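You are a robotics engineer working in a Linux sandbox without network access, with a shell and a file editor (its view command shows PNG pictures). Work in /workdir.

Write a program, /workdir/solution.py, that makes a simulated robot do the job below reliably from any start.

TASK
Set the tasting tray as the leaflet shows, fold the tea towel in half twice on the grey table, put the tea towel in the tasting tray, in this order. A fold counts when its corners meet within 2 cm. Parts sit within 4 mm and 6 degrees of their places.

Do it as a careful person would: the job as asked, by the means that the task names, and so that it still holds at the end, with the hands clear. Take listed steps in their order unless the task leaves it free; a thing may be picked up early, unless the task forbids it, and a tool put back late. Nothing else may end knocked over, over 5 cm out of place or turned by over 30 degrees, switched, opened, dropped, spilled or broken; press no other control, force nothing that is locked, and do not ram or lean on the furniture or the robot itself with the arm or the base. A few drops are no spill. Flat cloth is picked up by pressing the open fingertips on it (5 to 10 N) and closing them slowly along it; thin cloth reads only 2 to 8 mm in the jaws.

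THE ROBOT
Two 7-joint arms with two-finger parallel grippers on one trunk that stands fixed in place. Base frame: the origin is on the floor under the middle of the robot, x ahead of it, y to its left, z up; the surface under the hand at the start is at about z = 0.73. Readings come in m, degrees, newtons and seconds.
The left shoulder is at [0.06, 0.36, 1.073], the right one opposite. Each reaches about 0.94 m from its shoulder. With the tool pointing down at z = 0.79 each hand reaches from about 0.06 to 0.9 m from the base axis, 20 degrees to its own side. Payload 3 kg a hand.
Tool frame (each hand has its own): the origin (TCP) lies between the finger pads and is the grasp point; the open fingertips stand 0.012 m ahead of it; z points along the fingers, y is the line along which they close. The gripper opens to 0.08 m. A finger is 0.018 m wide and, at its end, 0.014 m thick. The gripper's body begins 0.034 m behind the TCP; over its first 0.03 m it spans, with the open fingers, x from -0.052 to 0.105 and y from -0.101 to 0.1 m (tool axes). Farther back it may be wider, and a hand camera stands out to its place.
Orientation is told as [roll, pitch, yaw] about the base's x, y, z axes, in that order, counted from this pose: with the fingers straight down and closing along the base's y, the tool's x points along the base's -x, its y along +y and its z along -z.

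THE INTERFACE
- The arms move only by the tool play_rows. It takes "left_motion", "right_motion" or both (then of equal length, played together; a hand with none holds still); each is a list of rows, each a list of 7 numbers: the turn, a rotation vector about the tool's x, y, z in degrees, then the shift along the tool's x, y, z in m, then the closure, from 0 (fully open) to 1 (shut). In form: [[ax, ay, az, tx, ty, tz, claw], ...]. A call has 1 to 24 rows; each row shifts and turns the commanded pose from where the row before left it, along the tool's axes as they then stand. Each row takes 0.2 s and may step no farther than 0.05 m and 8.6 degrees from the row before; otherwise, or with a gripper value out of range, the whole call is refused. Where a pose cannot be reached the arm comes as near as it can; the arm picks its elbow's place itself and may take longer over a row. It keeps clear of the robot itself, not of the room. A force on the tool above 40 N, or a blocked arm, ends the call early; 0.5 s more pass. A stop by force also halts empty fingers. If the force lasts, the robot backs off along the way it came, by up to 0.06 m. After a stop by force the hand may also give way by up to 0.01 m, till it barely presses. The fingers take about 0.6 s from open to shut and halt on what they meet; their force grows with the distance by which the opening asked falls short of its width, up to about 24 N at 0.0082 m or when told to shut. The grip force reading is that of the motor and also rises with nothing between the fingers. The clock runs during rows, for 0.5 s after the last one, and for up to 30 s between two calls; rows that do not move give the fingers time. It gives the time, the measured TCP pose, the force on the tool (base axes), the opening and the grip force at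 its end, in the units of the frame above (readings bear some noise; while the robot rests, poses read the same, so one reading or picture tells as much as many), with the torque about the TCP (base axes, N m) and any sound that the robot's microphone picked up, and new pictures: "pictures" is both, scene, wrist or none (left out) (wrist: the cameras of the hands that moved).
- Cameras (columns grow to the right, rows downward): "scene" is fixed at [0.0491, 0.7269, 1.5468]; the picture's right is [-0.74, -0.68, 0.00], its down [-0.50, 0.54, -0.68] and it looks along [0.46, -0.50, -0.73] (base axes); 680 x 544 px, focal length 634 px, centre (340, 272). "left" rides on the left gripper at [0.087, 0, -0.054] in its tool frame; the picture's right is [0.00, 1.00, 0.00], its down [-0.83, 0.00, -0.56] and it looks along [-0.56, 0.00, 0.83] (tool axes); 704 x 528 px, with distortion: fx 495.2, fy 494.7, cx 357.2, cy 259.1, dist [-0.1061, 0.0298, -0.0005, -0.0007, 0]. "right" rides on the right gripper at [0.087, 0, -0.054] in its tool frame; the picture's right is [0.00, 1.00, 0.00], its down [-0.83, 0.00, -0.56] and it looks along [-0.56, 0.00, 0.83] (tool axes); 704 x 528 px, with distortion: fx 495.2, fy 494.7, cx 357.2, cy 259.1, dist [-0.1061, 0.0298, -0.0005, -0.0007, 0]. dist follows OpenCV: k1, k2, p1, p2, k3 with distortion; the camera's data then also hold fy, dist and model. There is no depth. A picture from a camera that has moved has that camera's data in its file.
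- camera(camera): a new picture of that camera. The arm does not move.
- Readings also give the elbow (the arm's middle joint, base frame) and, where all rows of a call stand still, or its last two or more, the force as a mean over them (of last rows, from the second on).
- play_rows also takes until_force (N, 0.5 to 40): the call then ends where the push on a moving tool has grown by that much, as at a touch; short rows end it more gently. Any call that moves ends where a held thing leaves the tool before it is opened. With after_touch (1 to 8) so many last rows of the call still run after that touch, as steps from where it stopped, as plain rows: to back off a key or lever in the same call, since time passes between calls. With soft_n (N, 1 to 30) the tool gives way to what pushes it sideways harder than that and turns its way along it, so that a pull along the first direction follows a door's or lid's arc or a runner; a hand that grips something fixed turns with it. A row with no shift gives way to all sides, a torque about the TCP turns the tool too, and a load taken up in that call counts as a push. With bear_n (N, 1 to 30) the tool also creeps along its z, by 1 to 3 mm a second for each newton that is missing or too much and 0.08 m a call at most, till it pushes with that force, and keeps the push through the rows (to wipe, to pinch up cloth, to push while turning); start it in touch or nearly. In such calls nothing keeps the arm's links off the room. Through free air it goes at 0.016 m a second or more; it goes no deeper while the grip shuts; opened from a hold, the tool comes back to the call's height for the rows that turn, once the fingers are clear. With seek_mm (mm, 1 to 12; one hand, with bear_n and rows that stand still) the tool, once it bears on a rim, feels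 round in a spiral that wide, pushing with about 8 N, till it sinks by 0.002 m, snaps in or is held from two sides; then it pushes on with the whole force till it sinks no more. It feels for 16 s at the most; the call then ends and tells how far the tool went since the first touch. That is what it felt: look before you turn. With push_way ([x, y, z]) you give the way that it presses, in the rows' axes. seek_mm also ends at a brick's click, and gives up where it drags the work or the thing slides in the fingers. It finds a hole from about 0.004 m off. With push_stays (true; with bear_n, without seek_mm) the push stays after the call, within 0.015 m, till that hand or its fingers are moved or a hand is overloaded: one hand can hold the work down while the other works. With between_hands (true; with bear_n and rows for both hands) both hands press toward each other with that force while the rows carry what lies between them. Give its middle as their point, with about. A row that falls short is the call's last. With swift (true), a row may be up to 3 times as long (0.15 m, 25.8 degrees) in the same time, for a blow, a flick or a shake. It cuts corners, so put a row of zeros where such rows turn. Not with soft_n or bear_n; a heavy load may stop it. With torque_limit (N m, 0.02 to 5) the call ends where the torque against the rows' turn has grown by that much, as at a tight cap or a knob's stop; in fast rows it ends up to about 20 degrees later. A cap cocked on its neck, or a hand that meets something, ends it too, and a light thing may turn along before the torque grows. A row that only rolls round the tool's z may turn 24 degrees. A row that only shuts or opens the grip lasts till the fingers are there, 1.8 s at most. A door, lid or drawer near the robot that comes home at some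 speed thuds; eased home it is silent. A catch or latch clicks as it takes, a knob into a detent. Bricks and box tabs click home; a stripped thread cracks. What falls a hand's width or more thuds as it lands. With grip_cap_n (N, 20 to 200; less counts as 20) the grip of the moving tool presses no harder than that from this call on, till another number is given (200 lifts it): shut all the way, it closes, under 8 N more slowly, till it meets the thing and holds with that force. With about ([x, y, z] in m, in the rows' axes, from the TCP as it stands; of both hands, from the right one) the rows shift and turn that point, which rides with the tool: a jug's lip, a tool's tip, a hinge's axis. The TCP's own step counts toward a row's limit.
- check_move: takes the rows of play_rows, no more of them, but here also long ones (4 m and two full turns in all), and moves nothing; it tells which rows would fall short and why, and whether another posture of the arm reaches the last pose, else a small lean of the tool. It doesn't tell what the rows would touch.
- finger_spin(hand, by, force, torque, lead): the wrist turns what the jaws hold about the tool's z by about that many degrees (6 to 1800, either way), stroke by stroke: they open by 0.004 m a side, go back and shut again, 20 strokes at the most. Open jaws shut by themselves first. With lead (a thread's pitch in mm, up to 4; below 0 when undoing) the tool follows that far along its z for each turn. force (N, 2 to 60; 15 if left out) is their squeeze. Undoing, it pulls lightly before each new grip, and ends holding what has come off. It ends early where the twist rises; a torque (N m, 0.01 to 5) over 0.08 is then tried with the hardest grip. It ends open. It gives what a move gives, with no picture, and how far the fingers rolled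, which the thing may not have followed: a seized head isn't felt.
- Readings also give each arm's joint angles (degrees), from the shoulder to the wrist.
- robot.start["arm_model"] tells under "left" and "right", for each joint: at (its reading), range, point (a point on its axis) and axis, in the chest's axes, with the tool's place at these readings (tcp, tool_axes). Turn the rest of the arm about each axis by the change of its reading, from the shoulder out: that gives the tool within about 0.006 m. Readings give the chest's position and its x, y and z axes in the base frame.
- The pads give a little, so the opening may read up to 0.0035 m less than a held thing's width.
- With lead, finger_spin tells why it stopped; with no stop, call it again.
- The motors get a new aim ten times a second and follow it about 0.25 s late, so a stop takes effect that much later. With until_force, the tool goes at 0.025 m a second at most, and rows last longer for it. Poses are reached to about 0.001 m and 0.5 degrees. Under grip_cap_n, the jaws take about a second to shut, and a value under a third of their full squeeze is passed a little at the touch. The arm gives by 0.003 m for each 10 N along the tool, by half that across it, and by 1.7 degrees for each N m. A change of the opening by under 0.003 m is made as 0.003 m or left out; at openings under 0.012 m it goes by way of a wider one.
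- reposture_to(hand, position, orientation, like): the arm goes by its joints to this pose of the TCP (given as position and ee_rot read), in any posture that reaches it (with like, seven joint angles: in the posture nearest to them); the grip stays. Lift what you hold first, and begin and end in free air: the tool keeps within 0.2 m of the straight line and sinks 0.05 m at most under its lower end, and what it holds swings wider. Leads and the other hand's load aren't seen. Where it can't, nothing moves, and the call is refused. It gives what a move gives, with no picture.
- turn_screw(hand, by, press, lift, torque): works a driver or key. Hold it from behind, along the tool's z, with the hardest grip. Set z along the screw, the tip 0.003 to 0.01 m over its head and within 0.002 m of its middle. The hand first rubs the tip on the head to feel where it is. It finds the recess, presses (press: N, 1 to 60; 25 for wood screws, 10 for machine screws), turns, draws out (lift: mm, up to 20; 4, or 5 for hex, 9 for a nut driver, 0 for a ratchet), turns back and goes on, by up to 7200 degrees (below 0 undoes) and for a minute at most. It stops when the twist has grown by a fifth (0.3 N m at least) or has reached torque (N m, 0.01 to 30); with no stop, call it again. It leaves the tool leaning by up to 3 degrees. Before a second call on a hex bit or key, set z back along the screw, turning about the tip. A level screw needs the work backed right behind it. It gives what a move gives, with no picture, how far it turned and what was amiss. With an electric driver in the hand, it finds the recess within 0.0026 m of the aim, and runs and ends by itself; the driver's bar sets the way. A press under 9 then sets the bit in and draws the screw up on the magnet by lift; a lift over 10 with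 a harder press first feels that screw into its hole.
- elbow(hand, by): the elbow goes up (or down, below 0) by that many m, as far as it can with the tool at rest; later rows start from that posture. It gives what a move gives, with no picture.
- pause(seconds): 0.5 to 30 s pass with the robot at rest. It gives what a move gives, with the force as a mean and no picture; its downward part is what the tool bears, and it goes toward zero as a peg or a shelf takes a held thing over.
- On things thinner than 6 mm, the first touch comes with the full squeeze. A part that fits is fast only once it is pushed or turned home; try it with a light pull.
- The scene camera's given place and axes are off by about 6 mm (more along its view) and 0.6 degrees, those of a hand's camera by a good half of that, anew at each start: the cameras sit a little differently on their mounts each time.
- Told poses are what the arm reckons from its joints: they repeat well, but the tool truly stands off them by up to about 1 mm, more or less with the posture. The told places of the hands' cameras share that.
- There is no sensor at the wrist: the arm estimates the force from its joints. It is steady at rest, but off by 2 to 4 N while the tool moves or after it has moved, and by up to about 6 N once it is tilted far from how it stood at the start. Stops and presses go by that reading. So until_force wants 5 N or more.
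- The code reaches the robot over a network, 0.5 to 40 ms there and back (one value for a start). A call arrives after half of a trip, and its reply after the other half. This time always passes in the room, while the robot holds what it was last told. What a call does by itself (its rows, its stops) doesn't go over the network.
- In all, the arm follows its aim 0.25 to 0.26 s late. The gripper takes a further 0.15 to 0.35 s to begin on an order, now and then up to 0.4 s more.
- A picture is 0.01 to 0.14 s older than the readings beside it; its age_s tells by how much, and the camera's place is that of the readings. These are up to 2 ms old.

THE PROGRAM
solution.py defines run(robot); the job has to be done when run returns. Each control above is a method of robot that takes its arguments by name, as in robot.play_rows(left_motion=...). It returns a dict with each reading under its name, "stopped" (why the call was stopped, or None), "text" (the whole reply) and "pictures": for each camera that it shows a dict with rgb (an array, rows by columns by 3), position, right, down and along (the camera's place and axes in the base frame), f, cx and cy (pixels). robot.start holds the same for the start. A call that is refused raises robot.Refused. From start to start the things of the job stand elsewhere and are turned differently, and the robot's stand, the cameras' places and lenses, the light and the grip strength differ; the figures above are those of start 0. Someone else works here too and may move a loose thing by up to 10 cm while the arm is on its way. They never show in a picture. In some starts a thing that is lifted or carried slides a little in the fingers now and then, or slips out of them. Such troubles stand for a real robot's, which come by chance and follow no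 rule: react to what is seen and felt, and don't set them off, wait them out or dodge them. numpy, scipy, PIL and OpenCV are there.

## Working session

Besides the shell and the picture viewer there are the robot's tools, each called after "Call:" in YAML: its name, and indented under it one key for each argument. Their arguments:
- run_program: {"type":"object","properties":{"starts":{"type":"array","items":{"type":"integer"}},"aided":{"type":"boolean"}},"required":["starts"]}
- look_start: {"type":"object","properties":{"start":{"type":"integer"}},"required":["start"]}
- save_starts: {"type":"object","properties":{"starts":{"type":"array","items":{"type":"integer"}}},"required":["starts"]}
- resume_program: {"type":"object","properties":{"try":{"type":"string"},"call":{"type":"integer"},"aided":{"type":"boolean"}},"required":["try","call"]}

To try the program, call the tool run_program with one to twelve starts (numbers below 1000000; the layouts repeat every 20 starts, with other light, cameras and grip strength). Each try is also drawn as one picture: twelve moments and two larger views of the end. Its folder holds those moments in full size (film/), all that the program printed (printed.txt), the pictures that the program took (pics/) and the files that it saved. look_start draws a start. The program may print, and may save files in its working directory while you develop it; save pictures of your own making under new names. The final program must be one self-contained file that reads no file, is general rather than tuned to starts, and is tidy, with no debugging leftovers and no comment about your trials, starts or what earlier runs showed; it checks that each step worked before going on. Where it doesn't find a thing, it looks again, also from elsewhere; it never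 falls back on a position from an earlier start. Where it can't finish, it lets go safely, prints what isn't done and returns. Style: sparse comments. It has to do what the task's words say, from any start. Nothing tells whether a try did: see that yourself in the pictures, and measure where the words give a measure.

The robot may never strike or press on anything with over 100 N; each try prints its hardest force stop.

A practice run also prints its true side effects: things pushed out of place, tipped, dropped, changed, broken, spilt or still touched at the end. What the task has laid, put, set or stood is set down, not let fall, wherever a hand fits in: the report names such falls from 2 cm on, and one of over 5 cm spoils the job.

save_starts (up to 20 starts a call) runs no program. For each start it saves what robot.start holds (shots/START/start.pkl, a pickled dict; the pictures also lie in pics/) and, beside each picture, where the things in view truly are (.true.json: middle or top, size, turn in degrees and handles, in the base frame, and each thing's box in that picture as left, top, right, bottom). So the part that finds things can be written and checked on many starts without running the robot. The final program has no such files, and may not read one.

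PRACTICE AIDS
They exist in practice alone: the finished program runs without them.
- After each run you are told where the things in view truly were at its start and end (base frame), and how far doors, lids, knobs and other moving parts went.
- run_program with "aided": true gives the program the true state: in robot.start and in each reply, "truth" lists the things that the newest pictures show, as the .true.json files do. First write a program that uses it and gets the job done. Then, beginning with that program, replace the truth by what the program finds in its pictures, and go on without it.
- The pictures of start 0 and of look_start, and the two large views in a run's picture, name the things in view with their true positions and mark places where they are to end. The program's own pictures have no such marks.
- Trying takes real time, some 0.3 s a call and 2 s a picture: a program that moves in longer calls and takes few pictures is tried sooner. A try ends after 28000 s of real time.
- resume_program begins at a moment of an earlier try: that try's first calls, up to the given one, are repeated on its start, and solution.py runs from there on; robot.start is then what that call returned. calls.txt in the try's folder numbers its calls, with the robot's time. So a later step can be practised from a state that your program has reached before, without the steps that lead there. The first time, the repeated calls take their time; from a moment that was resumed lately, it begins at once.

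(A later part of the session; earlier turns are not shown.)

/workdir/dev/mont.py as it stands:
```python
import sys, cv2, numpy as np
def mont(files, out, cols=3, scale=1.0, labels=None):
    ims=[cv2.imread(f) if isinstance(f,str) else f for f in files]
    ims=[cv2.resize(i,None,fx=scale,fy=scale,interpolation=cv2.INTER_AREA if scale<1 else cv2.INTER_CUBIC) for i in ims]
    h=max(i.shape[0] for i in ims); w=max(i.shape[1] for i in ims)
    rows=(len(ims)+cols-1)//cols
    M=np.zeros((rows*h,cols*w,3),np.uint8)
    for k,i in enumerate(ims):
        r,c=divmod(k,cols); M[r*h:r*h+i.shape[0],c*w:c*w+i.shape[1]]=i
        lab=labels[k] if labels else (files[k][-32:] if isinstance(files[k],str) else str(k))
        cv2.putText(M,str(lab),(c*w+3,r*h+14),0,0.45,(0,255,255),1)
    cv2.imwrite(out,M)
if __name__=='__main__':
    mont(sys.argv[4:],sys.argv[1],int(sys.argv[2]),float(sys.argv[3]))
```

Call:
run_program:
  starts: [0,1,2,3,4,5,6,7,8,9,10,11]
  aided: true

```text
start 0: the program ran to its end; ended at 28 s after 13 calls; force stops 0; side effects: none; picture: runs/004_start0/film.png
truly, at the start (base frame, m): tasting cup middle [0.674, 0.085, 0.763], turned 1.0 degrees; infuser basket middle [0.557, -0.083, 0.757], turned -113.0 degrees; cup lid middle [0.757, -0.098, 0.743], turned 113.0 degrees; sand timer middle [0.636, -0.038, 0.772], turned -11.0 degrees; leaf caddy middle [0.549, 0.002, 0.753], turned -152.0 degrees; caddy lid middle [0.564, 0.078, 0.742], turned -95.0 degrees; tea towel middle [0.613, 0.258, 0.751], its own corners [[0.491, 0.207, 0.733], [0.583, 0.197, 0.731], [0.695, 0.37, 0.733], [0.676, 0.229, 0.745]], 19% lying open; grey table top [0.73, 0.065, 0.73], turned -90.0 degrees; tasting tray top [0.693, -0.265, 0.736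], turned -90.0 degrees; tasting tray middle [0.645, -0.265, 0.744], turned -90.0 degrees; tasting tray leaflet middle [0.913, 0.095, 0.863], turned -90.0 degrees
truly, at the end (base frame, m): tasting cup middle [0.674, 0.085, 0.763], turned 1.0 degrees; infuser basket middle [0.557, -0.083, 0.757], turned -113.0 degrees; cup lid middle [0.757, -0.098, 0.743], turned 113.0 degrees; sand timer middle [0.636, -0.038, 0.772], turned -11.0 degrees; leaf caddy middle [0.549, 0.002, 0.753], turned -152.0 degrees; caddy lid middle [0.564, 0.078, 0.742], turned -95.0 degrees; tea towel middle [0.613, 0.258, 0.751], its own corners [[0.491, 0.207, 0.733], [0.583, 0.197, 0.731], [0.695, 0.37, 0.733], [0.676, 0.229, 0.745]], 19% lying open; tasting tray leaflet middle [0.913, 0.095, 0.863], turned -90.0 degrees; tasting tray middle [0.645, -0.265, 0.744], turned -90.0 degrees
s1 [0.0004 0.0006 0.0002] None [9.0, 4.4, -5.3, 102.0, 2.3, 103.7, 3.4] 4
s2 [ 0.0014  0.0002 -0.0006] None [22.9, 13.3, 7.3, 90.1, 10.9, 98.4, 30.1] 6
cal [-0.0007 -0.0008 -0.    ] None [12.0, 5.6, -1.5, 129.5, 4.3, 64.8, 7.9] 8
cal [-0.0001  0.0004  0.0001] None [9.4, -3.6, -4.0, 150.2, -0.9, 33.1, -63.7] 10
cal [-0.0005 -0.0002  0.0001] None [12.4, -0.1, 6.9, 145.6, -0.2, 34.7, 89.4] 13
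cal [ 0.0009  0.     -0.0011] None [6.7, 5.1, 5.7, 149.9, -0.9, 24.8, 13.0] 14
tasting cup [ 0.0005 -0.0014  0.0005] None [31.0, 52.2, 7.3, 69.4, -6.7, 59.0, 39.0] 16
infuser basket [ 0.0005  0.0025 -0.0006] None [21.9, 23.0, 7.4, 122.8, -5.2, 34.6, 33.0] 18
cup lid [-0.0004  0.0002  0.    ] None [16.9, 50.4, 5.1, 74.9, -4.5, 55.0, 22.7] 19
sand timer [-0.0003 -0.0011 -0.0005] None [23.1, 32.1, 6.7, 102.1, -4.9, 45.8, 32.2] 21
leaf caddy [0.0003 0.0011 0.    ] None [29.1, 28.6, 7.7, 114.2, -6.4, 37.6, 40.7] 22
caddy lid [-0.0004 -0.0014 -0.0001] None [33.7, 36.8, 8.0, 99.9, -7.0, 43.9, 45.0] 23

start 1: the program ran to its end; ended at 27 s after 13 calls; force stops 0; side effects: none; picture: runs/004_start1/film.png
truly, at the start (base frame, m): tasting cup middle [0.392, -0.214, 0.763], turned -91.0 degrees; infuser basket middle [0.524, -0.198, 0.757], turned 56.0 degrees; cup lid middle [0.631, -0.24, 0.743], turned -111.0 degrees; sand timer middle [0.67, -0.133, 0.772], turned 125.0 degrees; leaf caddy middle [0.41, -0.024, 0.753], turned 70.0 degrees; caddy lid middle [0.506, -0.108, 0.742], turned -112.0 degrees; tea towel middle [0.532, 0.078, 0.75], its own corners [[0.41, 0.096, 0.734], [0.502, 0.036, 0.731], [0.659, 0.137, 0.732], [0.636, 0.188, 0.731]], 25% lying open; grey table top [0.63, -0.085, 0.73], turned -90.0 degrees; tasting tray top [0.593, -0.415, 0.736], turned -90.0 degrees; tasting tray middle [0.545, -0.415, 0.744], turned -90.0 degrees; tasting tray leaflet middle [0.824, -0.085, 0.863], turned -90.0 degrees
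truly, at the end (base frame, m): tasting cup middle [0.392, -0.214, 0.763], turned -91.0 degrees; infuser basket middle [0.524, -0.198, 0.757], turned 56.0 degrees; cup lid middle [0.631, -0.24, 0.743], turned -111.0 degrees; sand timer middle [0.67, -0.133, 0.772], turned 125.0 degrees; leaf caddy middle [0.41, -0.024, 0.753], turned 70.0 degrees; caddy lid middle [0.506, -0.108, 0.742], turned -112.0 degrees; tea towel middle [0.532, 0.078, 0.75], its own corners [[0.41, 0.096, 0.734], [0.502, 0.036, 0.731], [0.659, 0.137, 0.732], [0.636, 0.188, 0.731]], 25% lying open; grey table top [0.63, -0.085, 0.73], turned -90.0 degrees; tasting tray leaflet middle [0.824, -0.085, 0.863], turned -90.0 degrees; tasting tray middle [0.545, -0.415, 0.744], turned -90.0 degrees
s1 [ 0.0002 -0.0003  0.0004] None [0.3, 3.8, 3.7, 102.6, 1.9, 102.9, 4.2] 4
s2 [-0.0006  0.0004 -0.0005] None [15.5, 13.8, 15.9, 90.0, 9.5, 98.6, 31.4] 6
cal [0.002  0.     0.0005] None [-4.2, -10.9, -3.7, 149.3, -3.7, 61.1, -5.2] 8
cal [ 0.     -0.0003 -0.0003] None [-0.5, -18.0, -20.5, 164.6, -11.3, 33.1, -80.8] 11
cal [ 0.0001 -0.0009 -0.0003] None [-13.9, -21.3, 16.6, 167.9, 10.2, 33.1, 63.1] 14
cal [-0.0001  0.0014  0.0002] None [-8.0, -9.8, -1.6, 168.9, -0.4, 20.9, -9.7] 16
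tasting cup [ 0.0011  0.0004 -0.0002] None [6.9, -5.7, 17.9, 162.6, 4.3, 23.1, 21.3] 17
infuser basket [0.0004 0.0003 0.0012] None [4.3, 13.3, 14.2, 138.9, -6.3, 28.4, 23.5] 18
cup lid [ 0.0003 -0.0005  0.0003] None [1.1, 25.3, 10.6, 120.2, -7.9, 34.8, 17.0] 20
sand timer [-0.0001 -0.0003 -0.0002] None [9.8, 31.3, 11.7, 103.9, -8.9, 45.7, 26.0] 22
leaf caddy [0.0008 0.0007 0.0009] None [24.6, 13.5, 18.1, 140.4, -9.1, 26.7, 50.6] 24
caddy lid [ 0.      0.0007 -0.0001] None [14.7, 16.8, 14.0, 134.7, -7.5, 29.5, 34.6] 26

start 2: the program ran to its end; ended at 27 s after 13 calls; force stops 0; side effects: none; picture: runs/004_start2/film.png
truly, at the start (base frame, m): tasting cup middle [0.591, -0.124, 0.763], turned 106.0 degrees; infuser basket middle [0.585, -0.244, 0.757], turned -173.0 degrees; cup lid middle [0.668, -0.221, 0.743], turned -82.0 degrees; sand timer middle [0.457, -0.152, 0.772], turned -125.0 degrees; leaf caddy middle [0.452, -0.245, 0.753], turned 80.0 degrees; caddy lid middle [0.496, -0.057, 0.742], turned 42.0 degrees; tea towel middle [0.597, 0.173, 0.752], its own corners [[0.471, 0.181, 0.732], [0.557, 0.123, 0.731], [0.762, 0.204, 0.731], [0.654, 0.121, 0.766]], 19% lying open; grey table top [0.68, -0.085, 0.73], turned -90.0 degrees; tasting tray top [0.643, -0.415, 0.736], turned -90.0 degrees; tasting tray middle [0.595, -0.415, 0.744], turned -90.0 degrees; tasting tray leaflet middle [0.867, -0.07, 0.863], turned -86.0 degrees
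truly, at the end (base frame, m): tasting cup middle [0.591, -0.124, 0.763], turned 106.0 degrees; infuser basket middle [0.585, -0.244, 0.757], turned -173.0 degrees; cup lid middle [0.668, -0.221, 0.743], turned -82.0 degrees; sand timer middle [0.457, -0.152, 0.772], turned -125.0 degrees; caddy lid middle [0.496, -0.057, 0.742], turned 42.0 degrees; tea towel middle [0.597, 0.173, 0.752], its own corners [[0.471, 0.181, 0.732], [0.557, 0.123, 0.731], [0.762, 0.204, 0.731], [0.654, 0.121, 0.766]], 19% lying open; grey table top [0.68, -0.085, 0.73], turned -90.0 degrees; tasting tray top [0.643, -0.415, 0.736], turned -90.0 degrees; tasting tray leaflet middle [0.867, -0.07, 0.863], turned -86.0 degrees; tasting tray middle [0.595, -0.415, 0.744], turned -90.0 degrees
s1 [-0.0008  0.0015  0.0003] None [2.5, 3.8, 1.7, 102.6, 1.9, 103.2, 4.3] 3
s2 [-0.0011  0.0003  0.0014] None [17.3, 13.4, 13.9, 90.1, 9.9, 98.6, 30.9] 5
cal [ 0.0016 -0.0011 -0.0008] None [-2.4, -2.7, -4.7, 140.1, -2.8, 62.3, -5.6] 7
cal [-0.0001  0.0003 -0.0001] None [-1.7, -9.4, -15.1, 156.5, -5.1, 32.6, -82.5] 9
cal [ 0.0008 -0.0005  0.0002] None [-10.3, -11.7, 11.0, 159.1, 3.9, 32.5, 67.6] 12
cal [ 0.0001  0.0011 -0.0005] None [-7.6, -2.6, -0.6, 160.3, 0.7, 21.9, -9.1] 14
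tasting cup [ 0.0003 -0.0007 -0.0017] None [13.7, 23.4, 10.2, 120.5, -7.2, 36.8, 29.2] 16
infuser basket [ 0.0007 -0.0002  0.0002] None [3.9, 18.7, 8.2, 129.9, -4.5, 31.6, 15.3] 17
cup lid [ 0.0001 -0.0003 -0.0002] None [5.8, 30.7, 7.3, 110.5, -5.7, 39.4, 16.5] 18
sand timer [ 0.0002  0.0002 -0.0009] None [13.8, 3.2, 13.7, 147.6, -2.5, 29.1, 29.9] 20
leaf caddy [-0.0005  0.0006 -0.0003] None [7.5, 3.6, 8.7, 154.7, -0.5, 21.9, 16.6] 22
caddy lid [0.     0.0009 0.0001] None [21.9, 18.9, 12.4, 131.0, -8.2, 30.8, 40.7] 23

start 3: the program ran to its end; ended at 29 s after 13 calls; force stops 0; side effects: none; picture: runs/004_start3/film.png
truly, at the start (base frame, m): tasting cup middle [0.478, -0.13, 0.763], turned -100.0 degrees; infuser basket middle [0.587, -0.091, 0.757], turned 41.0 degrees; cup lid middle [0.709, 0.056, 0.743], turned 77.0 degrees; sand timer middle [0.71, -0.126, 0.772], turned -134.0 degrees; leaf caddy middle [0.485, -0.044, 0.753], turned -141.0 degrees; caddy lid middle [0.51, 0.06, 0.742], turned -75.0 degrees; tea towel middle [0.586, 0.281, 0.752], its own corners [[0.465, 0.27, 0.732], [0.576, 0.24, 0.731], [0.716, 0.368, 0.732], [0.685, 0.277, 0.766]], 19% lying open; grey table top [0.68, 0.015, 0.73], turned -90.0 degrees; tasting tray top [0.643, -0.315, 0.736], turned -90.0 degrees; tasting tray middle [0.595, -0.315, 0.744], turned -90.0 degrees; tasting tray leaflet middle [0.868, 0.018, 0.863], turned -90.0 degrees
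truly, at the end (base frame, m): tasting cup middle [0.478, -0.13, 0.763], turned -100.0 degrees; infuser basket middle [0.587, -0.091, 0.757], turned 41.0 degrees; cup lid middle [0.709, 0.056, 0.743], turned 77.0 degrees; sand timer middle [0.71, -0.126, 0.772], turned -134.0 degrees; leaf caddy middle [0.485, -0.044, 0.753], turned -141.0 degrees; caddy lid middle [0.51, 0.06, 0.742], turned -75.0 degrees; tea towel middle [0.586, 0.281, 0.752], its own corners [[0.465, 0.27, 0.732], [0.576, 0.24, 0.731], [0.716, 0.368, 0.732], [0.685, 0.277, 0.766]], 19% lying open; grey table top [0.68, 0.015, 0.73], turned -90.0 degrees; tasting tray top [0.643, -0.315, 0.736], turned -90.0 degrees; tasting tray leaflet middle [0.868, 0.018, 0.863], turned -90.0 degrees; tasting tray middle [0.595, -0.315, 0.744], turned -90.0 degrees
s1 [0.0005 0.0001 0.0004] None [3.9, 4.4, -0.1, 101.9, 2.1, 103.9, 4.1] 3
s2 [ 0.0002 -0.0014 -0.0015] None [18.5, 13.2, 12.3, 90.7, 9.9, 98.1, 30.5] 6
cal [0.0002 0.002  0.0005] None [5.5, -3.2, 0.5, 140.6, 2.0, 62.3, 4.7] 8
cal [-0.0005  0.0002  0.0006] None [7.0, -12.0, -9.1, 159.4, -3.3, 32.4, -69.1] 10
cal [ 0.0002 -0.0005  0.0004] None [-2.1, -10.0, 17.8, 156.9, 5.6, 32.8, 80.8] 13
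cal [ 0.0004 -0.0003 -0.0012] None [-0.3, -2.6, 7.3, 160.3, 1.3, 22.2, 5.5] 15
tasting cup [-0.0001 -0.0006 -0.0001] None [12.0, 10.0, 16.1, 141.8, -6.3, 29.0, 33.6] 16
infuser basket [-0.0004  0.0001  0.0004] None [13.6, 26.2, 13.5, 118.0, -9.7, 37.0, 33.7] 18
cup lid [0.0006 0.0011 0.0006] None [25.5, 57.5, 11.6, 62.8, -11.2, 60.7, 37.5] 19
sand timer [ 0.0002 -0.0003  0.0008] None [10.2, 37.3, 11.2, 93.4, -8.8, 49.7, 24.4] 21
leaf caddy [ 0.0002  0.0003 -0.0007] None [21.2, 19.0, 14.8, 131.4, -9.4, 30.4, 43.7] 23
caddy lid [ 0.0002 -0.0002  0.0006] None [27.2, 30.3, 16.2, 112.6, -12.7, 38.8, 51.0] 24

start 4: the program ran to its end; ended at 26 s after 13 calls; force stops 0; side effects: none; picture: runs/004_start4/film.png
truly, at the start (base frame, m): tasting cup middle [0.666, -0.098, 0.763], turned 64.0 degrees; infuser basket middle [0.427, 0.02, 0.757], turned 97.0 degrees; cup lid middle [0.582, 0.075, 0.743], turned -134.0 degrees; sand timer middle [0.49, -0.112, 0.772], turned -178.0 degrees; leaf caddy middle [0.394, -0.096, 0.753], turned 142.0 degrees; caddy lid middle [0.576, -0.079, 0.742], turned 173.0 degrees; tea towel middle [0.524, 0.223, 0.752], its own corners [[0.394, 0.225, 0.731], [0.494, 0.184, 0.731], [0.655, 0.294, 0.733], [0.565, 0.233, 0.769]], 20% lying open; grey table top [0.63, 0.015, 0.73], turned -90.0 degrees; tasting tray top [0.593, -0.315, 0.736], turned -90.0 degrees; tasting tray middle [0.545, -0.315, 0.744], turned -90.0 degrees; tasting tray leaflet middle [0.828, 0.027, 0.863], turned -89.0 degrees
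truly, at the end (base frame, m): tasting cup middle [0.666, -0.098, 0.763], turned 64.0 degrees; infuser basket middle [0.427, 0.02, 0.757], turned 97.0 degrees; cup lid middle [0.582, 0.075, 0.743], turned -134.0 degrees; sand timer middle [0.49, -0.112, 0.772], turned -178.0 degrees; leaf caddy middle [0.394, -0.096, 0.753], turned 142.0 degrees; caddy lid middle [0.576, -0.079, 0.742], turned 173.0 degrees; tea towel middle [0.524, 0.223, 0.752], its own corners [[0.394, 0.225, 0.731], [0.494, 0.184, 0.731], [0.655, 0.294, 0.733], [0.565, 0.233, 0.769]], 20% lying open; grey table top [0.63, 0.015, 0.73], turned -90.0 degrees; tasting tray middle [0.545, -0.315, 0.744], turned -90.0 degrees; tasting tray leaflet middle [0.828, 0.027, 0.863], turned -89.0 degrees
s1 [ 0.0001 -0.0007  0.0003] None [5.8, 3.9, -2.0, 102.6, 2.1, 103.1, 3.7] 3
s2 [0.0004 0.0009 0.0017] None [20.3, 13.5, 10.5, 89.8, 10.2, 98.8, 30.7] 4
cal [-0.0007  0.001  -0.0018] None [7.5, -10.9, -1.2, 149.8, 2.8, 61.2, 4.7] 6
cal [ 0.0012 -0.0001 -0.0002] None [10.7, -20.9, -14.8, 167.7, -9.9, 33.1, -65.4] 8
cal [-0.0003 -0.0002 -0.0004] None [-2.8, -19.0, 22.7, 165.4, 13.2, 32.9, 78.3] 10
cal [ 0.0008 -0.0001 -0.0001] None [2.9, -9.8, 5.7, 168.9, 3.2, 21.2, 5.2] 12
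tasting cup [ 0.0003 -0.0001  0.0003] None [14.6, 34.4, 9.7, 101.4, -7.8, 45.1, 28.2] 14
infuser basket [-0.0001  0.0003 -0.0006] None [30.8, 18.0, 14.5, 132.0, -9.6, 30.5, 53.3] 15
cup lid [ 0.0004  0.0008 -0.0017] None [29.5, 39.6, 11.8, 95.6, -9.9, 46.3, 45.6] 17
sand timer [-0.0005 -0.0013 -0.0003] None [17.1, 9.5, 12.4, 138.7, -4.0, 31.8, 32.7] 18
leaf caddy [ 0.0003 -0.0001  0.0002] None [21.8, 5.9, 15.7, 151.6, -4.0, 22.7, 41.1] 20
caddy lid [0.0002 0.0004 0.0004] None [18.0, 26.0, 10.5, 118.9, -7.6, 35.9, 33.6] 21

start 5: the program ran to its end; ended at 29 s after 13 calls; force stops 0; side effects: none; picture: runs/004_start5/film.png
truly, at the start (base frame, m): tasting cup middle [0.544, -0.117, 0.763], turned 162.0 degrees; infuser basket middle [0.645, 0.027, 0.757], turned 85.0 degrees; cup lid middle [0.736, -0.146, 0.743], turned 114.0 degrees; sand timer middle [0.498, 0.098, 0.772], turned -171.0 degrees; leaf caddy middle [0.758, -0.036, 0.753], turned 37.0 degrees; caddy lid middle [0.561, 0.041, 0.742], turned -172.0 degrees; tea towel middle [0.628, 0.234, 0.75], its own corners [[0.499, 0.234, 0.733], [0.585, 0.181, 0.731], [0.769, 0.285, 0.756], [0.747, 0.312, 0.731]], 22% lying open; grey table top [0.73, 0.015, 0.73], turned -90.0 degrees; tasting tray top [0.693, -0.315, 0.736], turned -90.0 degrees; tasting tray middle [0.645, -0.315, 0.744], turned -90.0 degrees
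truly, at the end (base frame, m): tasting cup middle [0.544, -0.117, 0.763], turned 162.0 degrees; infuser basket middle [0.645, 0.027, 0.757], turned 85.0 degrees; cup lid middle [0.736, -0.146, 0.743], turned 114.0 degrees; sand timer middle [0.498, 0.098, 0.772], turned -171.0 degrees; leaf caddy middle [0.758, -0.036, 0.753], turned 37.0 degrees; caddy lid middle [0.561, 0.041, 0.742], turned -172.0 degrees; tea towel middle [0.628, 0.234, 0.75], its own corners [[0.499, 0.234, 0.733], [0.585, 0.181, 0.731], [0.769, 0.285, 0.756], [0.747, 0.312, 0.731]], 22% lying open; grey table top [0.73, 0.015, 0.73], turned -90.0 degrees; tasting tray top [0.693, -0.315, 0.736], turned -90.0 degrees; tasting tray leaflet middle [0.924, 0.03, 0.863], turned -90.0 degrees; tasting tray middle [0.645, -0.315, 0.744], turned -90.0 degrees
s1 [ 0.0004 -0.0001  0.0011] None [3.9, 4.0, 0.1, 102.3, 1.9, 103.3, 3.8] 4
s2 [ 0.001  -0.0005  0.0005] None [18.4, 13.7, 12.3, 89.8, 10.3, 98.9, 30.7] 6
cal [ 0.0004  0.0013 -0.0004] None [4.7, 4.5, 0.6, 131.0, 1.8, 64.3, 4.1] 8
cal [-0.0004 -0.0002  0.0001] None [1.9, -3.8, -3.3, 150.3, -0.9, 33.6, -70.4] 10
cal [-0.0002 -0.0008  0.0002] None [3.7, -2.2, 9.3, 148.4, 1.1, 33.6, 82.2] 14
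cal [ 0.0003  0.0007 -0.0001] None [-0.2, 3.9, 6.2, 151.3, -1.3, 24.7, 7.0] 16
tasting cup [0.0004 0.0003 0.0005] None [14.3, 18.1, 12.1, 128.9, -6.6, 33.8, 31.5] 18
infuser basket [-0.0009 -0.0007  0.001 ] None [24.2, 41.9, 11.1, 90.1, -9.8, 49.0, 38.8] 19
cup lid [ 0.0005  0.0007 -0.0007] None [10.3, 43.9, 8.9, 87.4, -7.7, 49.2, 21.5] 21
sand timer [ 0.001   0.0002 -0.001 ] None [33.5, 29.1, 13.6, 108.0, -9.6, 44.0, 53.0] 23
leaf caddy [0.0006 0.0022 0.0014] None [19.7, 57.0, 8.5, 63.2, -8.2, 60.4, 28.0] 25
caddy lid [ 0.0003 -0.0003 -0.0011] None [27.5, 33.5, 12.0, 106.5, -10.4, 40.8, 45.6] 26

start 6: the program ran to its end; ended at 33 s after 13 calls; force stops 0; side effects: none; picture: runs/004_start6/film.png
truly, at the start (base frame, m): tasting cup middle [0.534, -0.083, 0.763], turned -57.0 degrees; infuser basket middle [0.597, -0.246, 0.757], turned 113.0 degrees; cup lid middle [0.718, -0.239, 0.743], turned 135.0 degrees; sand timer middle [0.504, -0.003, 0.772], turned -170.0 degrees; leaf caddy middle [0.725, -0.109, 0.753], turned 32.0 degrees; caddy lid middle [0.515, -0.237, 0.742], turned -57.0 degrees; tea towel middle [0.635, 0.134, 0.75], its own corners [[0.513, 0.077, 0.733], [0.615, 0.087, 0.731], [0.696, 0.261, 0.731], [0.69, 0.109, 0.753]], 19% lying open; grey table top [0.73, -0.085, 0.73], turned -90.0 degrees; tasting tray top [0.693, -0.415, 0.736], turned -90.0 degrees; tasting tray middle [0.645, -0.415, 0.744], turned -90.0 degrees; tasting tray leaflet middle [0.912, -0.058, 0.863], turned -92.0 degrees
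truly, at the end (base frame, m): tasting cup middle [0.534, -0.083, 0.763], turned -57.0 degrees; infuser basket middle [0.597, -0.246, 0.757], turned 113.0 degrees; cup lid middle [0.718, -0.239, 0.743], turned 135.0 degrees; sand timer middle [0.504, -0.003, 0.772], turned -170.0 degrees; leaf caddy middle [0.725, -0.109, 0.753], turned 32.0 degrees; caddy lid middle [0.515, -0.237, 0.742], turned -57.0 degrees; tea towel middle [0.635, 0.134, 0.75], its own corners [[0.513, 0.077, 0.733], [0.615, 0.087, 0.731], [0.696, 0.261, 0.731], [0.69, 0.109, 0.753]], 19% lying open; grey table top [0.73, -0.085, 0.73], turned -90.0 degrees; tasting tray top [0.693, -0.415, 0.736], turned -90.0 degrees; tasting tray middle [0.645, -0.415, 0.744], turned -90.0 degrees; tasting tray leaflet middle [0.912, -0.058, 0.863], turned -92.0 degrees
s1 [0.0007 0.0018 0.0012] None [-2.3, 4.4, 6.7, 101.9, 1.8, 103.8, 4.0] 4
s2 [ 0.0008 -0.0024 -0.0008] None [13.1, 13.7, 18.4, 90.4, 8.7, 98.3, 31.4] 6
cal [ 0.0002  0.0019 -0.0001] None [-6.3, 4.5, 0.3, 130.9, -2.5, 64.2, -4.2] 10
cal [ 0.0003  0.0003 -0.0005] None [-10.3, -1.6, -4.0, 147.7, -0.2, 34.0, -84.4] 12
cal [-0.0002 -0.0004  0.0004] None [-7.9, -3.9, 8.0, 150.4, 1.4, 33.3, 69.2] 15
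cal [ 0.0003 -0.0005 -0.0008] None [-11.2, 4.1, 3.6, 151.1, -0.6, 24.9, -7.4] 17
tasting cup [ 0.0014 -0.0015  0.0004] None [12.6, 19.5, 17.0, 127.4, -9.5, 34.3, 37.0] 19
infuser basket [-0.0002  0.0015  0.0005] None [-0.1, 20.3, 11.9, 127.6, -8.2, 32.6, 17.8] 21
cup lid [-0.0004  0.      0.0006] None [1.2, 37.3, 10.3, 99.1, -8.6, 44.6, 15.4] 23
sand timer [ 0.0005  0.0001 -0.0016] None [22.1, 20.2, 16.7, 123.1, -9.7, 37.6, 45.6] 25
leaf caddy [ 0.0004  0.0004 -0.0003] None [10.9, 44.8, 12.1, 86.2, -10.8, 50.5, 26.3] 26
caddy lid [-0.0003  0.0001 -0.0006] None [1.1, 11.5, 13.2, 143.3, -6.9, 25.2, 20.2] 28

start 7: the program ran to its end; ended at 31 s after 13 calls; force stops 0; side effects: none; picture: runs/004_start7/film.png
truly, at the start (base frame, m): tasting cup middle [0.652, 0.071, 0.763], turned -155.0 degrees; infuser basket middle [0.528, -0.158, 0.757], turned -99.0 degrees; cup lid middle [0.454, -0.009, 0.743], turned 141.0 degrees; sand timer middle [0.658, -0.029, 0.772], turned -18.0 degrees; leaf caddy middle [0.556, -0.088, 0.753], turned 94.0 degrees; caddy lid middle [0.665, -0.146, 0.742], turned -150.0 degrees; tea towel middle [0.546, 0.192, 0.752], its own corners [[0.418, 0.19, 0.731], [0.496, 0.143, 0.731], [0.676, 0.262, 0.731], [0.61, 0.242, 0.731]], 18% lying open; grey table top [0.63, 0.015, 0.73], turned -90.0 degrees; tasting tray top [0.593, -0.315, 0.736], turned -90.0 degrees; tasting tray middle [0.545, -0.315, 0.744], turned -90.0 degrees; tasting tray leaflet middle [0.824, 0.077, 0.863], turned -90.0 degrees
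truly, at the end (base frame, m): tasting cup middle [0.652, 0.071, 0.763], turned -155.0 degrees; infuser basket middle [0.528, -0.158, 0.757], turned -99.0 degrees; cup lid middle [0.454, -0.009, 0.743], turned 141.0 degrees; sand timer middle [0.658, -0.029, 0.772], turned -18.0 degrees; leaf caddy middle [0.556, -0.088, 0.753], turned 94.0 degrees; caddy lid middle [0.665, -0.146, 0.742], turned -150.0 degrees; tea towel middle [0.546, 0.192, 0.752], its own corners [[0.418, 0.19, 0.731], [0.496, 0.143, 0.731], [0.676, 0.262, 0.731], [0.61, 0.242, 0.731]], 18% lying open; grey table top [0.63, 0.015, 0.73], turned -90.0 degrees; tasting tray top [0.593, -0.315, 0.736], turned -90.0 degrees; tasting tray middle [0.545, -0.315, 0.744], turned -90.0 degrees; tasting tray leaflet middle [0.824, 0.077, 0.863], turned -90.0 degrees; sample box leaflet middle [0.764, 0.015, 0.518], turned -90.0 degrees
s1 [ 0.0002 -0.0001  0.0011] None [4.1, 4.3, -0.3, 102.0, 2.3, 103.7, 4.0] 2
s2 [-0.0002 -0.0012 -0.002 ] None [18.7, 13.3, 12.1, 90.6, 10.0, 98.2, 30.5] 5
cal [0.0014 0.0008 0.0014] None [6.2, -11.0, 0.4, 149.2, 2.4, 61.8, 4.7] 7
cal [-0.0001 -0.0008 -0.0008] None [9.5, -20.9, -13.6, 168.0, -9.5, 32.7, -65.0] 9
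cal [-0.0002  0.      0.0013] None [-3.3, -19.3, 23.1, 165.0, 14.2, 33.8, 76.9] 13
cal [-0.0004  0.001  -0.0004] None [2.2, -10.1, 6.8, 169.4, 3.6, 20.3, 5.6] 16
tasting cup [-0.0003 -0.0005 -0.    ] None [26.4, 47.2, 13.0, 79.2, -11.7, 55.3, 42.2] 18
infuser basket [ 0.0014  0.0008 -0.0018] None [9.6, 16.0, 13.0, 135.4, -7.2, 29.0, 28.4] 19
cup lid [-0.0005 -0.002  -0.0001] None [24.2, 18.5, 16.5, 132.3, -10.4, 30.0, 48.9] 21
sand timer [-0.0002  0.0017 -0.0004] None [18.4, 36.7, 12.5, 94.8, -9.7, 49.7, 34.6] 23
leaf caddy [-0.0003  0.0001  0.0004] None [15.6, 23.1, 12.9, 124.1, -9.1, 33.5, 34.9] 25
caddy lid [-0.0002 -0.0011 -0.0001] None [8.3, 33.5, 11.8, 106.2, -9.6, 41.5, 25.7] 26

start 8: the program ran to its end; ended at 26 s after 13 calls; force stops 0; side effects: none; picture: runs/004_start8/film.png
truly, at the start (base frame, m): tasting cup middle [0.475, -0.013, 0.763], turned -158.0 degrees; infuser basket middle [0.378, -0.099, 0.757], turned -120.0 degrees; cup lid middle [0.641, -0.126, 0.743], turned -157.0 degrees; sand timer middle [0.583, 0.016, 0.772], turned -177.0 degrees; leaf caddy middle [0.575, -0.042, 0.753], turned 117.0 degrees; caddy lid middle [0.665, 0.022, 0.742], turned -8.0 degrees; tea towel middle [0.55, 0.226, 0.751], its own corners [[0.424, 0.183, 0.732], [0.522, 0.165, 0.731], [0.648, 0.326, 0.731], [0.603, 0.317, 0.731]], 20% lying open; grey table top [0.68, 0.015, 0.73], turned -90.0 degrees; tasting tray top [0.643, -0.315, 0.736], turned -90.0 degrees; tasting tray middle [0.595, -0.315, 0.744], turned -90.0 degrees; tasting tray leaflet middle [0.874, 0.015, 0.863], turned -90.0 degrees
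truly, at the end (base frame, m): tasting cup middle [0.475, -0.013, 0.763], turned -158.0 degrees; infuser basket middle [0.378, -0.099, 0.757], turned -120.0 degrees; cup lid middle [0.641, -0.126, 0.743], turned -157.0 degrees; sand timer middle [0.583, 0.016, 0.772], turned -177.0 degrees; leaf caddy middle [0.575, -0.042, 0.753], turned 117.0 degrees; caddy lid middle [0.665, 0.022, 0.742], turned -8.0 degrees; tea towel middle [0.55, 0.226, 0.751], its own corners [[0.424, 0.183, 0.732], [0.522, 0.165, 0.731], [0.648, 0.326, 0.731], [0.603, 0.317, 0.731]], 20% lying open; grey table top [0.68, 0.015, 0.73], turned -90.0 degrees; tasting tray top [0.643, -0.315, 0.736], turned -90.0 degrees; tasting tray leaflet middle [0.874, 0.015, 0.863], turned -90.0 degrees; tasting tray middle [0.595, -0.315, 0.744], turned -90.0 degrees
s1 [0.0004 0.0006 0.0001] None [4.4, 3.9, -0.4, 102.5, 2.1, 103.1, 3.9] 3
s2 [0.0014 0.     0.0007] None [18.9, 13.6, 11.9, 89.7, 10.2, 98.7, 30.8] 4
cal [-0.0006  0.      0.0003] None [5.6, -3.1, 0.0, 140.5, 2.3, 62.7, 4.1] 7
cal [ 0.      0.0008 -0.0001] None [7.2, -11.9, -9.3, 159.6, -3.8, 31.8, -68.6] 9
cal [ 0.001  -0.0008 -0.0002] None [-2.1, -9.8, 17.6, 156.8, 5.2, 32.7, 81.1] 12
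cal [-0.0008  0.     -0.0002] None [0.1, -2.8, 6.9, 160.5, 2.0, 22.4, 4.8] 13
tasting cup [ 0.0015 -0.0002 -0.0015] None [22.0, 18.9, 17.5, 128.5, -11.2, 34.3, 48.2] 15
infuser basket [ 0.0002 -0.0007 -0.0009] None [18.1, 3.2, 20.6, 154.7, -2.6, 21.8, 40.9] 17
cup lid [ 0.0001 -0.0005 -0.0013] None [11.0, 31.4, 11.3, 110.0, -8.9, 39.6, 27.7] 18
sand timer [ 0.0006  0.0001 -0.0006] None [23.1, 30.6, 13.6, 105.3, -9.8, 45.4, 41.9] 20
leaf caddy [-0.0009  0.0016  0.0004] None [19.5, 28.5, 12.6, 114.9, -9.8, 37.8, 38.4] 22
caddy lid [-0.0005 -0.0006 -0.0002] None [23.3, 45.2, 11.3, 85.2, -10.4, 50.9, 37.9] 24

start 9: the program ran to its end; ended at 28 s after 13 calls; force stops 0; side effects: none; picture: runs/004_start9/film.png
truly, at the start (base frame, m): tasting cup middle [0.57, -0.104, 0.763], turned 75.0 degrees; infuser basket middle [0.368, -0.138, 0.757], turned -12.0 degrees; cup lid middle [0.446, 0.068, 0.743], turned 147.0 degrees; sand timer middle [0.343, -0.036, 0.772], turned -84.0 degrees; leaf caddy middle [0.499, -0.022, 0.753], turned -93.0 degrees; caddy lid middle [0.552, 0.068, 0.742], turned -178.0 degrees; tea towel middle [0.487, 0.257, 0.752], its own corners [[0.349, 0.224, 0.731], [0.447, 0.19, 0.731], [0.59, 0.345, 0.731], [0.565, 0.367, 0.731]], 20% lying open; grey table top [0.58, 0.015, 0.73], turned -90.0 degrees; tasting tray top [0.543, -0.315, 0.736], turned -90.0 degrees; tasting tray middle [0.495, -0.315, 0.744], turned -90.0 degrees; tasting tray leaflet middle [0.774, 0.026, 0.863], turned -91.0 degrees
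truly, at the end (base frame, m): tasting cup middle [0.57, -0.104, 0.763], turned 75.0 degrees; infuser basket middle [0.368, -0.138, 0.757], turned -12.0 degrees; cup lid middle [0.446, 0.068, 0.743], turned 147.0 degrees; sand timer middle [0.343, -0.036, 0.772], turned -84.0 degrees; leaf caddy middle [0.499, -0.022, 0.753], turned -93.0 degrees; caddy lid middle [0.552, 0.068, 0.742], turned -178.0 degrees; tea towel middle [0.487, 0.257, 0.752], its own corners [[0.349, 0.224, 0.731], [0.447, 0.19, 0.731], [0.59, 0.345, 0.731], [0.565, 0.367, 0.731]], 20% lying open; grey table top [0.58, 0.015, 0.73], turned -90.0 degrees; tasting tray top [0.543, -0.315, 0.736], turned -90.0 degrees; tasting tray leaflet middle [0.774, 0.026, 0.863], turned -91.0 degrees; tasting tray middle [0.495, -0.315, 0.744], turned -90.0 degrees; sample box leaflet middle [0.714, 0.015, 0.518], turned -90.0 degrees
s1 [-0.001   0.0006  0.0001] None [2.2, 3.8, 1.9, 102.7, 1.9, 103.1, 4.1] 3
s2 [ 0.0006 -0.0013 -0.0003] None [17.0, 13.7, 14.0, 90.0, 9.6, 98.8, 31.0] 5
cal [ 0.0014  0.0012 -0.0005] None [5.2, -19.7, 2.5, 158.1, 3.5, 61.4, 5.0] 8
cal [-0.0006  0.0008 -0.0001] None [36.1, -43.2, -52.0, 173.9, -47.6, 46.9, -40.6] 10
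cal [ 0.0008 -0.0008  0.0005] None [38.9, -29.5, -25.5, 172.9, -21.1, 36.1, 104.2] 12
cal [ 0.      0.0004 -0.0005] None [56.1, -30.0, -64.6, 173.6, -54.9, 33.4, 44.5] 14
tasting cup [ 0.0017 -0.0013 -0.    ] None [151.4, -37.8, -123.4, 120.0, -44.9, 46.4, 56.3] 17
infuser basket [-0.0005 -0.0009  0.    ] None [118.9, -17.2, -91.8, 158.0, -41.1, 26.9, 64.8] 18
cup lid [-0.0007  0.0004 -0.0007] None [163.7, -57.5, -110.1, 116.3, -65.8, 60.5, 87.3] 20
sand timer [ 0.0002 -0.0002 -0.0005] None [136.7, -48.8, -92.8, 145.2, -65.5, 55.7, 93.2] 22
leaf caddy [-0.0006 -0.0011 -0.0001] None [149.6, -56.2, -108.6, 121.2, -66.4, 59.1, 78.2] 23
caddy lid [ 0.0006 -0.0003 -0.0002] None [163.8, -74.7, -103.6, 98.0, -76.0, 75.0, 78.3] 25

start 10: the program ran to its end; ended at 27 s after 13 calls; force stops 0; side effects: none; picture: runs/004_start10/film.png
truly, at the start (base frame, m): tasting cup middle [0.517, -0.201, 0.763], turned 97.0 degrees; infuser basket middle [0.658, -0.103, 0.757], turned 104.0 degrees; cup lid middle [0.678, -0.198, 0.743], turned -150.0 degrees; sand timer middle [0.733, -0.061, 0.772], turned 48.0 degrees; leaf caddy middle [0.437, 0.041, 0.753], turned 37.0 degrees; caddy lid middle [0.521, -0.041, 0.742], turned -85.0 degrees; tea towel middle [0.586, 0.219, 0.749], its own corners [[0.465, 0.155, 0.731], [0.557, 0.153, 0.731], [0.699, 0.324, 0.731], [0.644, 0.186, 0.731]], 20% lying open; grey table top [0.68, -0.035, 0.73], turned -90.0 degrees; tasting tray top [0.643, -0.365, 0.736], turned -90.0 degrees; tasting tray middle [0.595, -0.365, 0.744], turned -90.0 degrees; tasting tray leaflet middle [0.874, -0.035, 0.863], turned -90.0 degrees
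truly, at the end (base frame, m): tasting cup middle [0.517, -0.201, 0.763], turned 97.0 degrees; infuser basket middle [0.658, -0.103, 0.757], turned 104.0 degrees; cup lid middle [0.678, -0.198, 0.743], turned -150.0 degrees; sand timer middle [0.733, -0.061, 0.772], turned 48.0 degrees; leaf caddy middle [0.437, 0.041, 0.753], turned 37.0 degrees; caddy lid middle [0.521, -0.041, 0.742], turned -85.0 degrees; tea towel middle [0.586, 0.219, 0.749], its own corners [[0.465, 0.155, 0.731], [0.557, 0.153, 0.731], [0.699, 0.324, 0.731], [0.644, 0.186, 0.731]], 20% lying open; grey table top [0.68, -0.035, 0.73], turned -90.0 degrees; tasting tray top [0.643, -0.365, 0.736], turned -90.0 degrees; tasting tray leaflet middle [0.874, -0.035, 0.863], turned -90.0 degrees; tasting tray middle [0.595, -0.365, 0.744], turned -90.0 degrees
s1 [ 0.0006 -0.0002  0.0003] None [4.0, 4.2, -0.2, 102.1, 2.1, 103.6, 4.0] 3
s2 [-0.0004 -0.0009  0.0008] None [18.6, 13.2, 12.2, 90.4, 10.3, 98.5, 30.4] 5
cal [ 0.001  -0.0012  0.0008] None [2.2, -3.4, -2.9, 140.8, -0.6, 62.7, -0.3] 7
cal [-0.0003  0.0012  0.0003] None [3.6, -11.3, -13.3, 158.6, -4.9, 32.3, -75.3] 10
cal [-0.0005  0.0007 -0.0001] None [-5.9, -11.5, 14.5, 158.8, 5.0, 32.5, 74.2] 12
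cal [ 0.0001 -0.0002  0.    ] None [-3.3, -3.1, 2.6, 160.8, 1.1, 22.4, -2.2] 14
tasting cup [ 0.0008 -0.0005 -0.0005] None [7.8, 10.6, 10.8, 140.6, -4.7, 28.9, 22.8] 15
infuser basket [0.0002 0.0005 0.0003] None [14.3, 34.1, 9.8, 103.8, -8.2, 42.9, 28.6] 17
cup lid [-0.0001 -0.0005  0.    ] None [6.6, 32.6, 8.5, 107.3, -6.9, 40.4, 19.1] 18
sand timer [0.0001 0.0002 0.0006] None [17.3, 46.0, 9.0, 77.9, -7.9, 56.9, 27.9] 20
leaf caddy [-0.0003 -0.0001 -0.0008] None [32.8, 21.4, 13.5, 127.3, -9.6, 32.1, 53.5] 21
caddy lid [-0.0003 -0.0005 -0.0003] None [23.0, 22.5, 11.3, 125.0, -7.4, 33.1, 39.7] 23

start 11: the program ran to its end; ended at 24 s after 13 calls; force stops 0; side effects: none; picture: runs/004_start11/film.png
truly, at the start (base frame, m): tasting cup middle [0.281, -0.102, 0.763], turned -152.0 degrees; infuser basket middle [0.488, -0.138, 0.757], turned 121.0 degrees; cup lid middle [0.531, 0.077, 0.743], turned -125.0 degrees; sand timer middle [0.563, -0.105, 0.772], turned -10.0 degrees; leaf caddy middle [0.389, -0.101, 0.753], turned -117.0 degrees; caddy lid middle [0.45, -0.015, 0.742], turned 41.0 degrees; tea towel middle [0.442, 0.195, 0.749], its own corners [[0.313, 0.163, 0.731], [0.407, 0.144, 0.731], [0.556, 0.292, 0.731], [0.484, 0.206, 0.755]], 19% lying open; grey table top [0.53, 0.015, 0.73], turned -90.0 degrees; tasting tray top [0.493, -0.315, 0.736], turned -90.0 degrees; tasting tray middle [0.445, -0.315, 0.744], turned -90.0 degrees; tasting tray leaflet middle [0.72, 0.02, 0.863], turned -91.0 degrees
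truly, at the end (base frame, m): tasting cup middle [0.281, -0.102, 0.763], turned -152.0 degrees; infuser basket middle [0.488, -0.138, 0.757], turned 121.0 degrees; cup lid middle [0.531, 0.077, 0.743], turned -125.0 degrees; sand timer middle [0.563, -0.105, 0.772], turned -10.0 degrees; leaf caddy middle [0.389, -0.101, 0.753], turned -117.0 degrees; caddy lid middle [0.45, -0.015, 0.742], turned 41.0 degrees; tea towel middle [0.442, 0.195, 0.749], its own corners [[0.313, 0.163, 0.731], [0.407, 0.144, 0.731], [0.556, 0.292, 0.731], [0.484, 0.206, 0.755]], 19% lying open; grey table top [0.53, 0.015, 0.73], turned -90.0 degrees; tasting tray leaflet middle [0.72, 0.02, 0.863], turned -91.0 degrees; tasting tray middle [0.445, -0.315, 0.744], turned -90.0 degrees
s1 [ 0.0005 -0.0003 -0.    ] None [3.3, 4.4, 0.5, 101.9, 2.2, 103.8, 3.7] 3
s2 [-0.0002 -0.0001 -0.0014] None [18.2, 13.5, 12.9, 90.2, 9.5, 98.5, 30.7] 5
cal [-0.0004  0.0021 -0.0015] None [7.2, -30.2, 1.9, 166.9, 4.5, 62.9, 5.8] 7
cal [0.0054 0.0114 0.0066] None [-54.9, -98.5, 77.2, 173.8, 73.8, 101.0, -105.4] 10
cal [ 0.0049 -0.0612  0.0051] None [-48.0, -99.4, 77.2, 173.8, 76.0, 103.2, -51.0] 11
cal [ 0.0107 -0.0057  0.0518] None [-47.9, -99.1, 78.0, 173.8, 76.8, 102.8, -50.4] 13
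tasting cup [ 0.0141 -0.2174  0.0479] None [-47.5, -99.2, 78.0, 173.9, 76.8, 102.9, -50.0] 14
infuser basket [-0.0003 -0.0005 -0.001 ] None [-69.0, -81.3, 93.9, 133.6, 85.9, 81.5, -22.2] 16
cup lid [0.0011 0.0002 0.0003] None [-76.9, -83.6, 96.4, 100.1, 84.6, 82.5, 4.2] 18
sand timer [ 0.0003 -0.0003 -0.0002] None [-80.5, -80.6, 92.1, 118.3, 83.3, 83.7, -18.1] 20
leaf caddy [ 0.0005 -0.0012 -0.0001] None [-48.6, -80.9, 93.8, 145.7, 88.1, 80.1, -14.2] 21
caddy lid [-0.0005 -0.0002 -0.0011] None [-60.4, -82.0, 95.1, 126.2, 86.0, 81.5, -6.2] 23
```

```bash
cd /workdir; ls runs; ls -la --time-style=full-iso runs/*/views.pkl
```

```text
002_start0
003_start0
004_start0
004_start1
004_start10
004_start11
004_start2
004_start3
004_start4
004_start5
004_start6
004_start7
004_start8
004_start9
-rw-r--r-- 1 agent agent 13408333 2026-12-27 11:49:27.732808381 +0000 runs/004_start0/views.pkl
-rw-r--r-- 1 agent agent 13409259 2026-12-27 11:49:10.156809171 +0000 runs/004_start1/views.pkl
-rw-r--r-- 1 agent agent 13409125 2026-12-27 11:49:36.872807971 +0000 runs/004_start10/views.pkl
-rw-r--r-- 1 agent agent 13409107 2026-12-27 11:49:13.240809032 +0000 runs/004_start11/views.pkl
-rw-r--r-- 1 agent agent 13409125 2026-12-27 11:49:36.272807998 +0000 runs/004_start2/views.pkl
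-rw-r--r-- 1 agent agent 13409125 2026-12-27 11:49:35.460808034 +0000 runs/004_start3/views.pkl
-rw-r--r-- 1 agent agent 13409125 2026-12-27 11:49:32.208808180 +0000 runs/004_start4/views.pkl
-rw-r--r-- 1 agent agent 13409431 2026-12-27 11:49:11.268809121 +0000 runs/004_start5/views.pkl
-rw-r--r-- 1 agent agent 13408981 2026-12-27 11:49:08.864809229 +0000 runs/004_start6/views.pkl
-rw-r--r-- 1 agent agent 13409725 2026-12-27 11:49:07.628809284 +0000 runs/004_start7/views.pkl
-rw-r--r-- 1 agent agent 13408973 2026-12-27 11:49:34.352808084 +0000 runs/004_start8/views.pkl
-rw-r--r-- 1 agent agent 13409214 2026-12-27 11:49:06.934747958 +0000 runs/004_start9/views.pkl
```

```bash
cd /workdir
python3 - <<'E'
import pickle,sys,cv2
sys.path.insert(0,'dev')
from mont import mont
v=pickle.load(open('runs/004_start5/views.pkl','rb'))
mont([x[1]['rgb'][:,:,::-1].copy() for x in v],'view/a.png',4,0.7,[x[0] for x in v])
E
```

```text
(no output)
```

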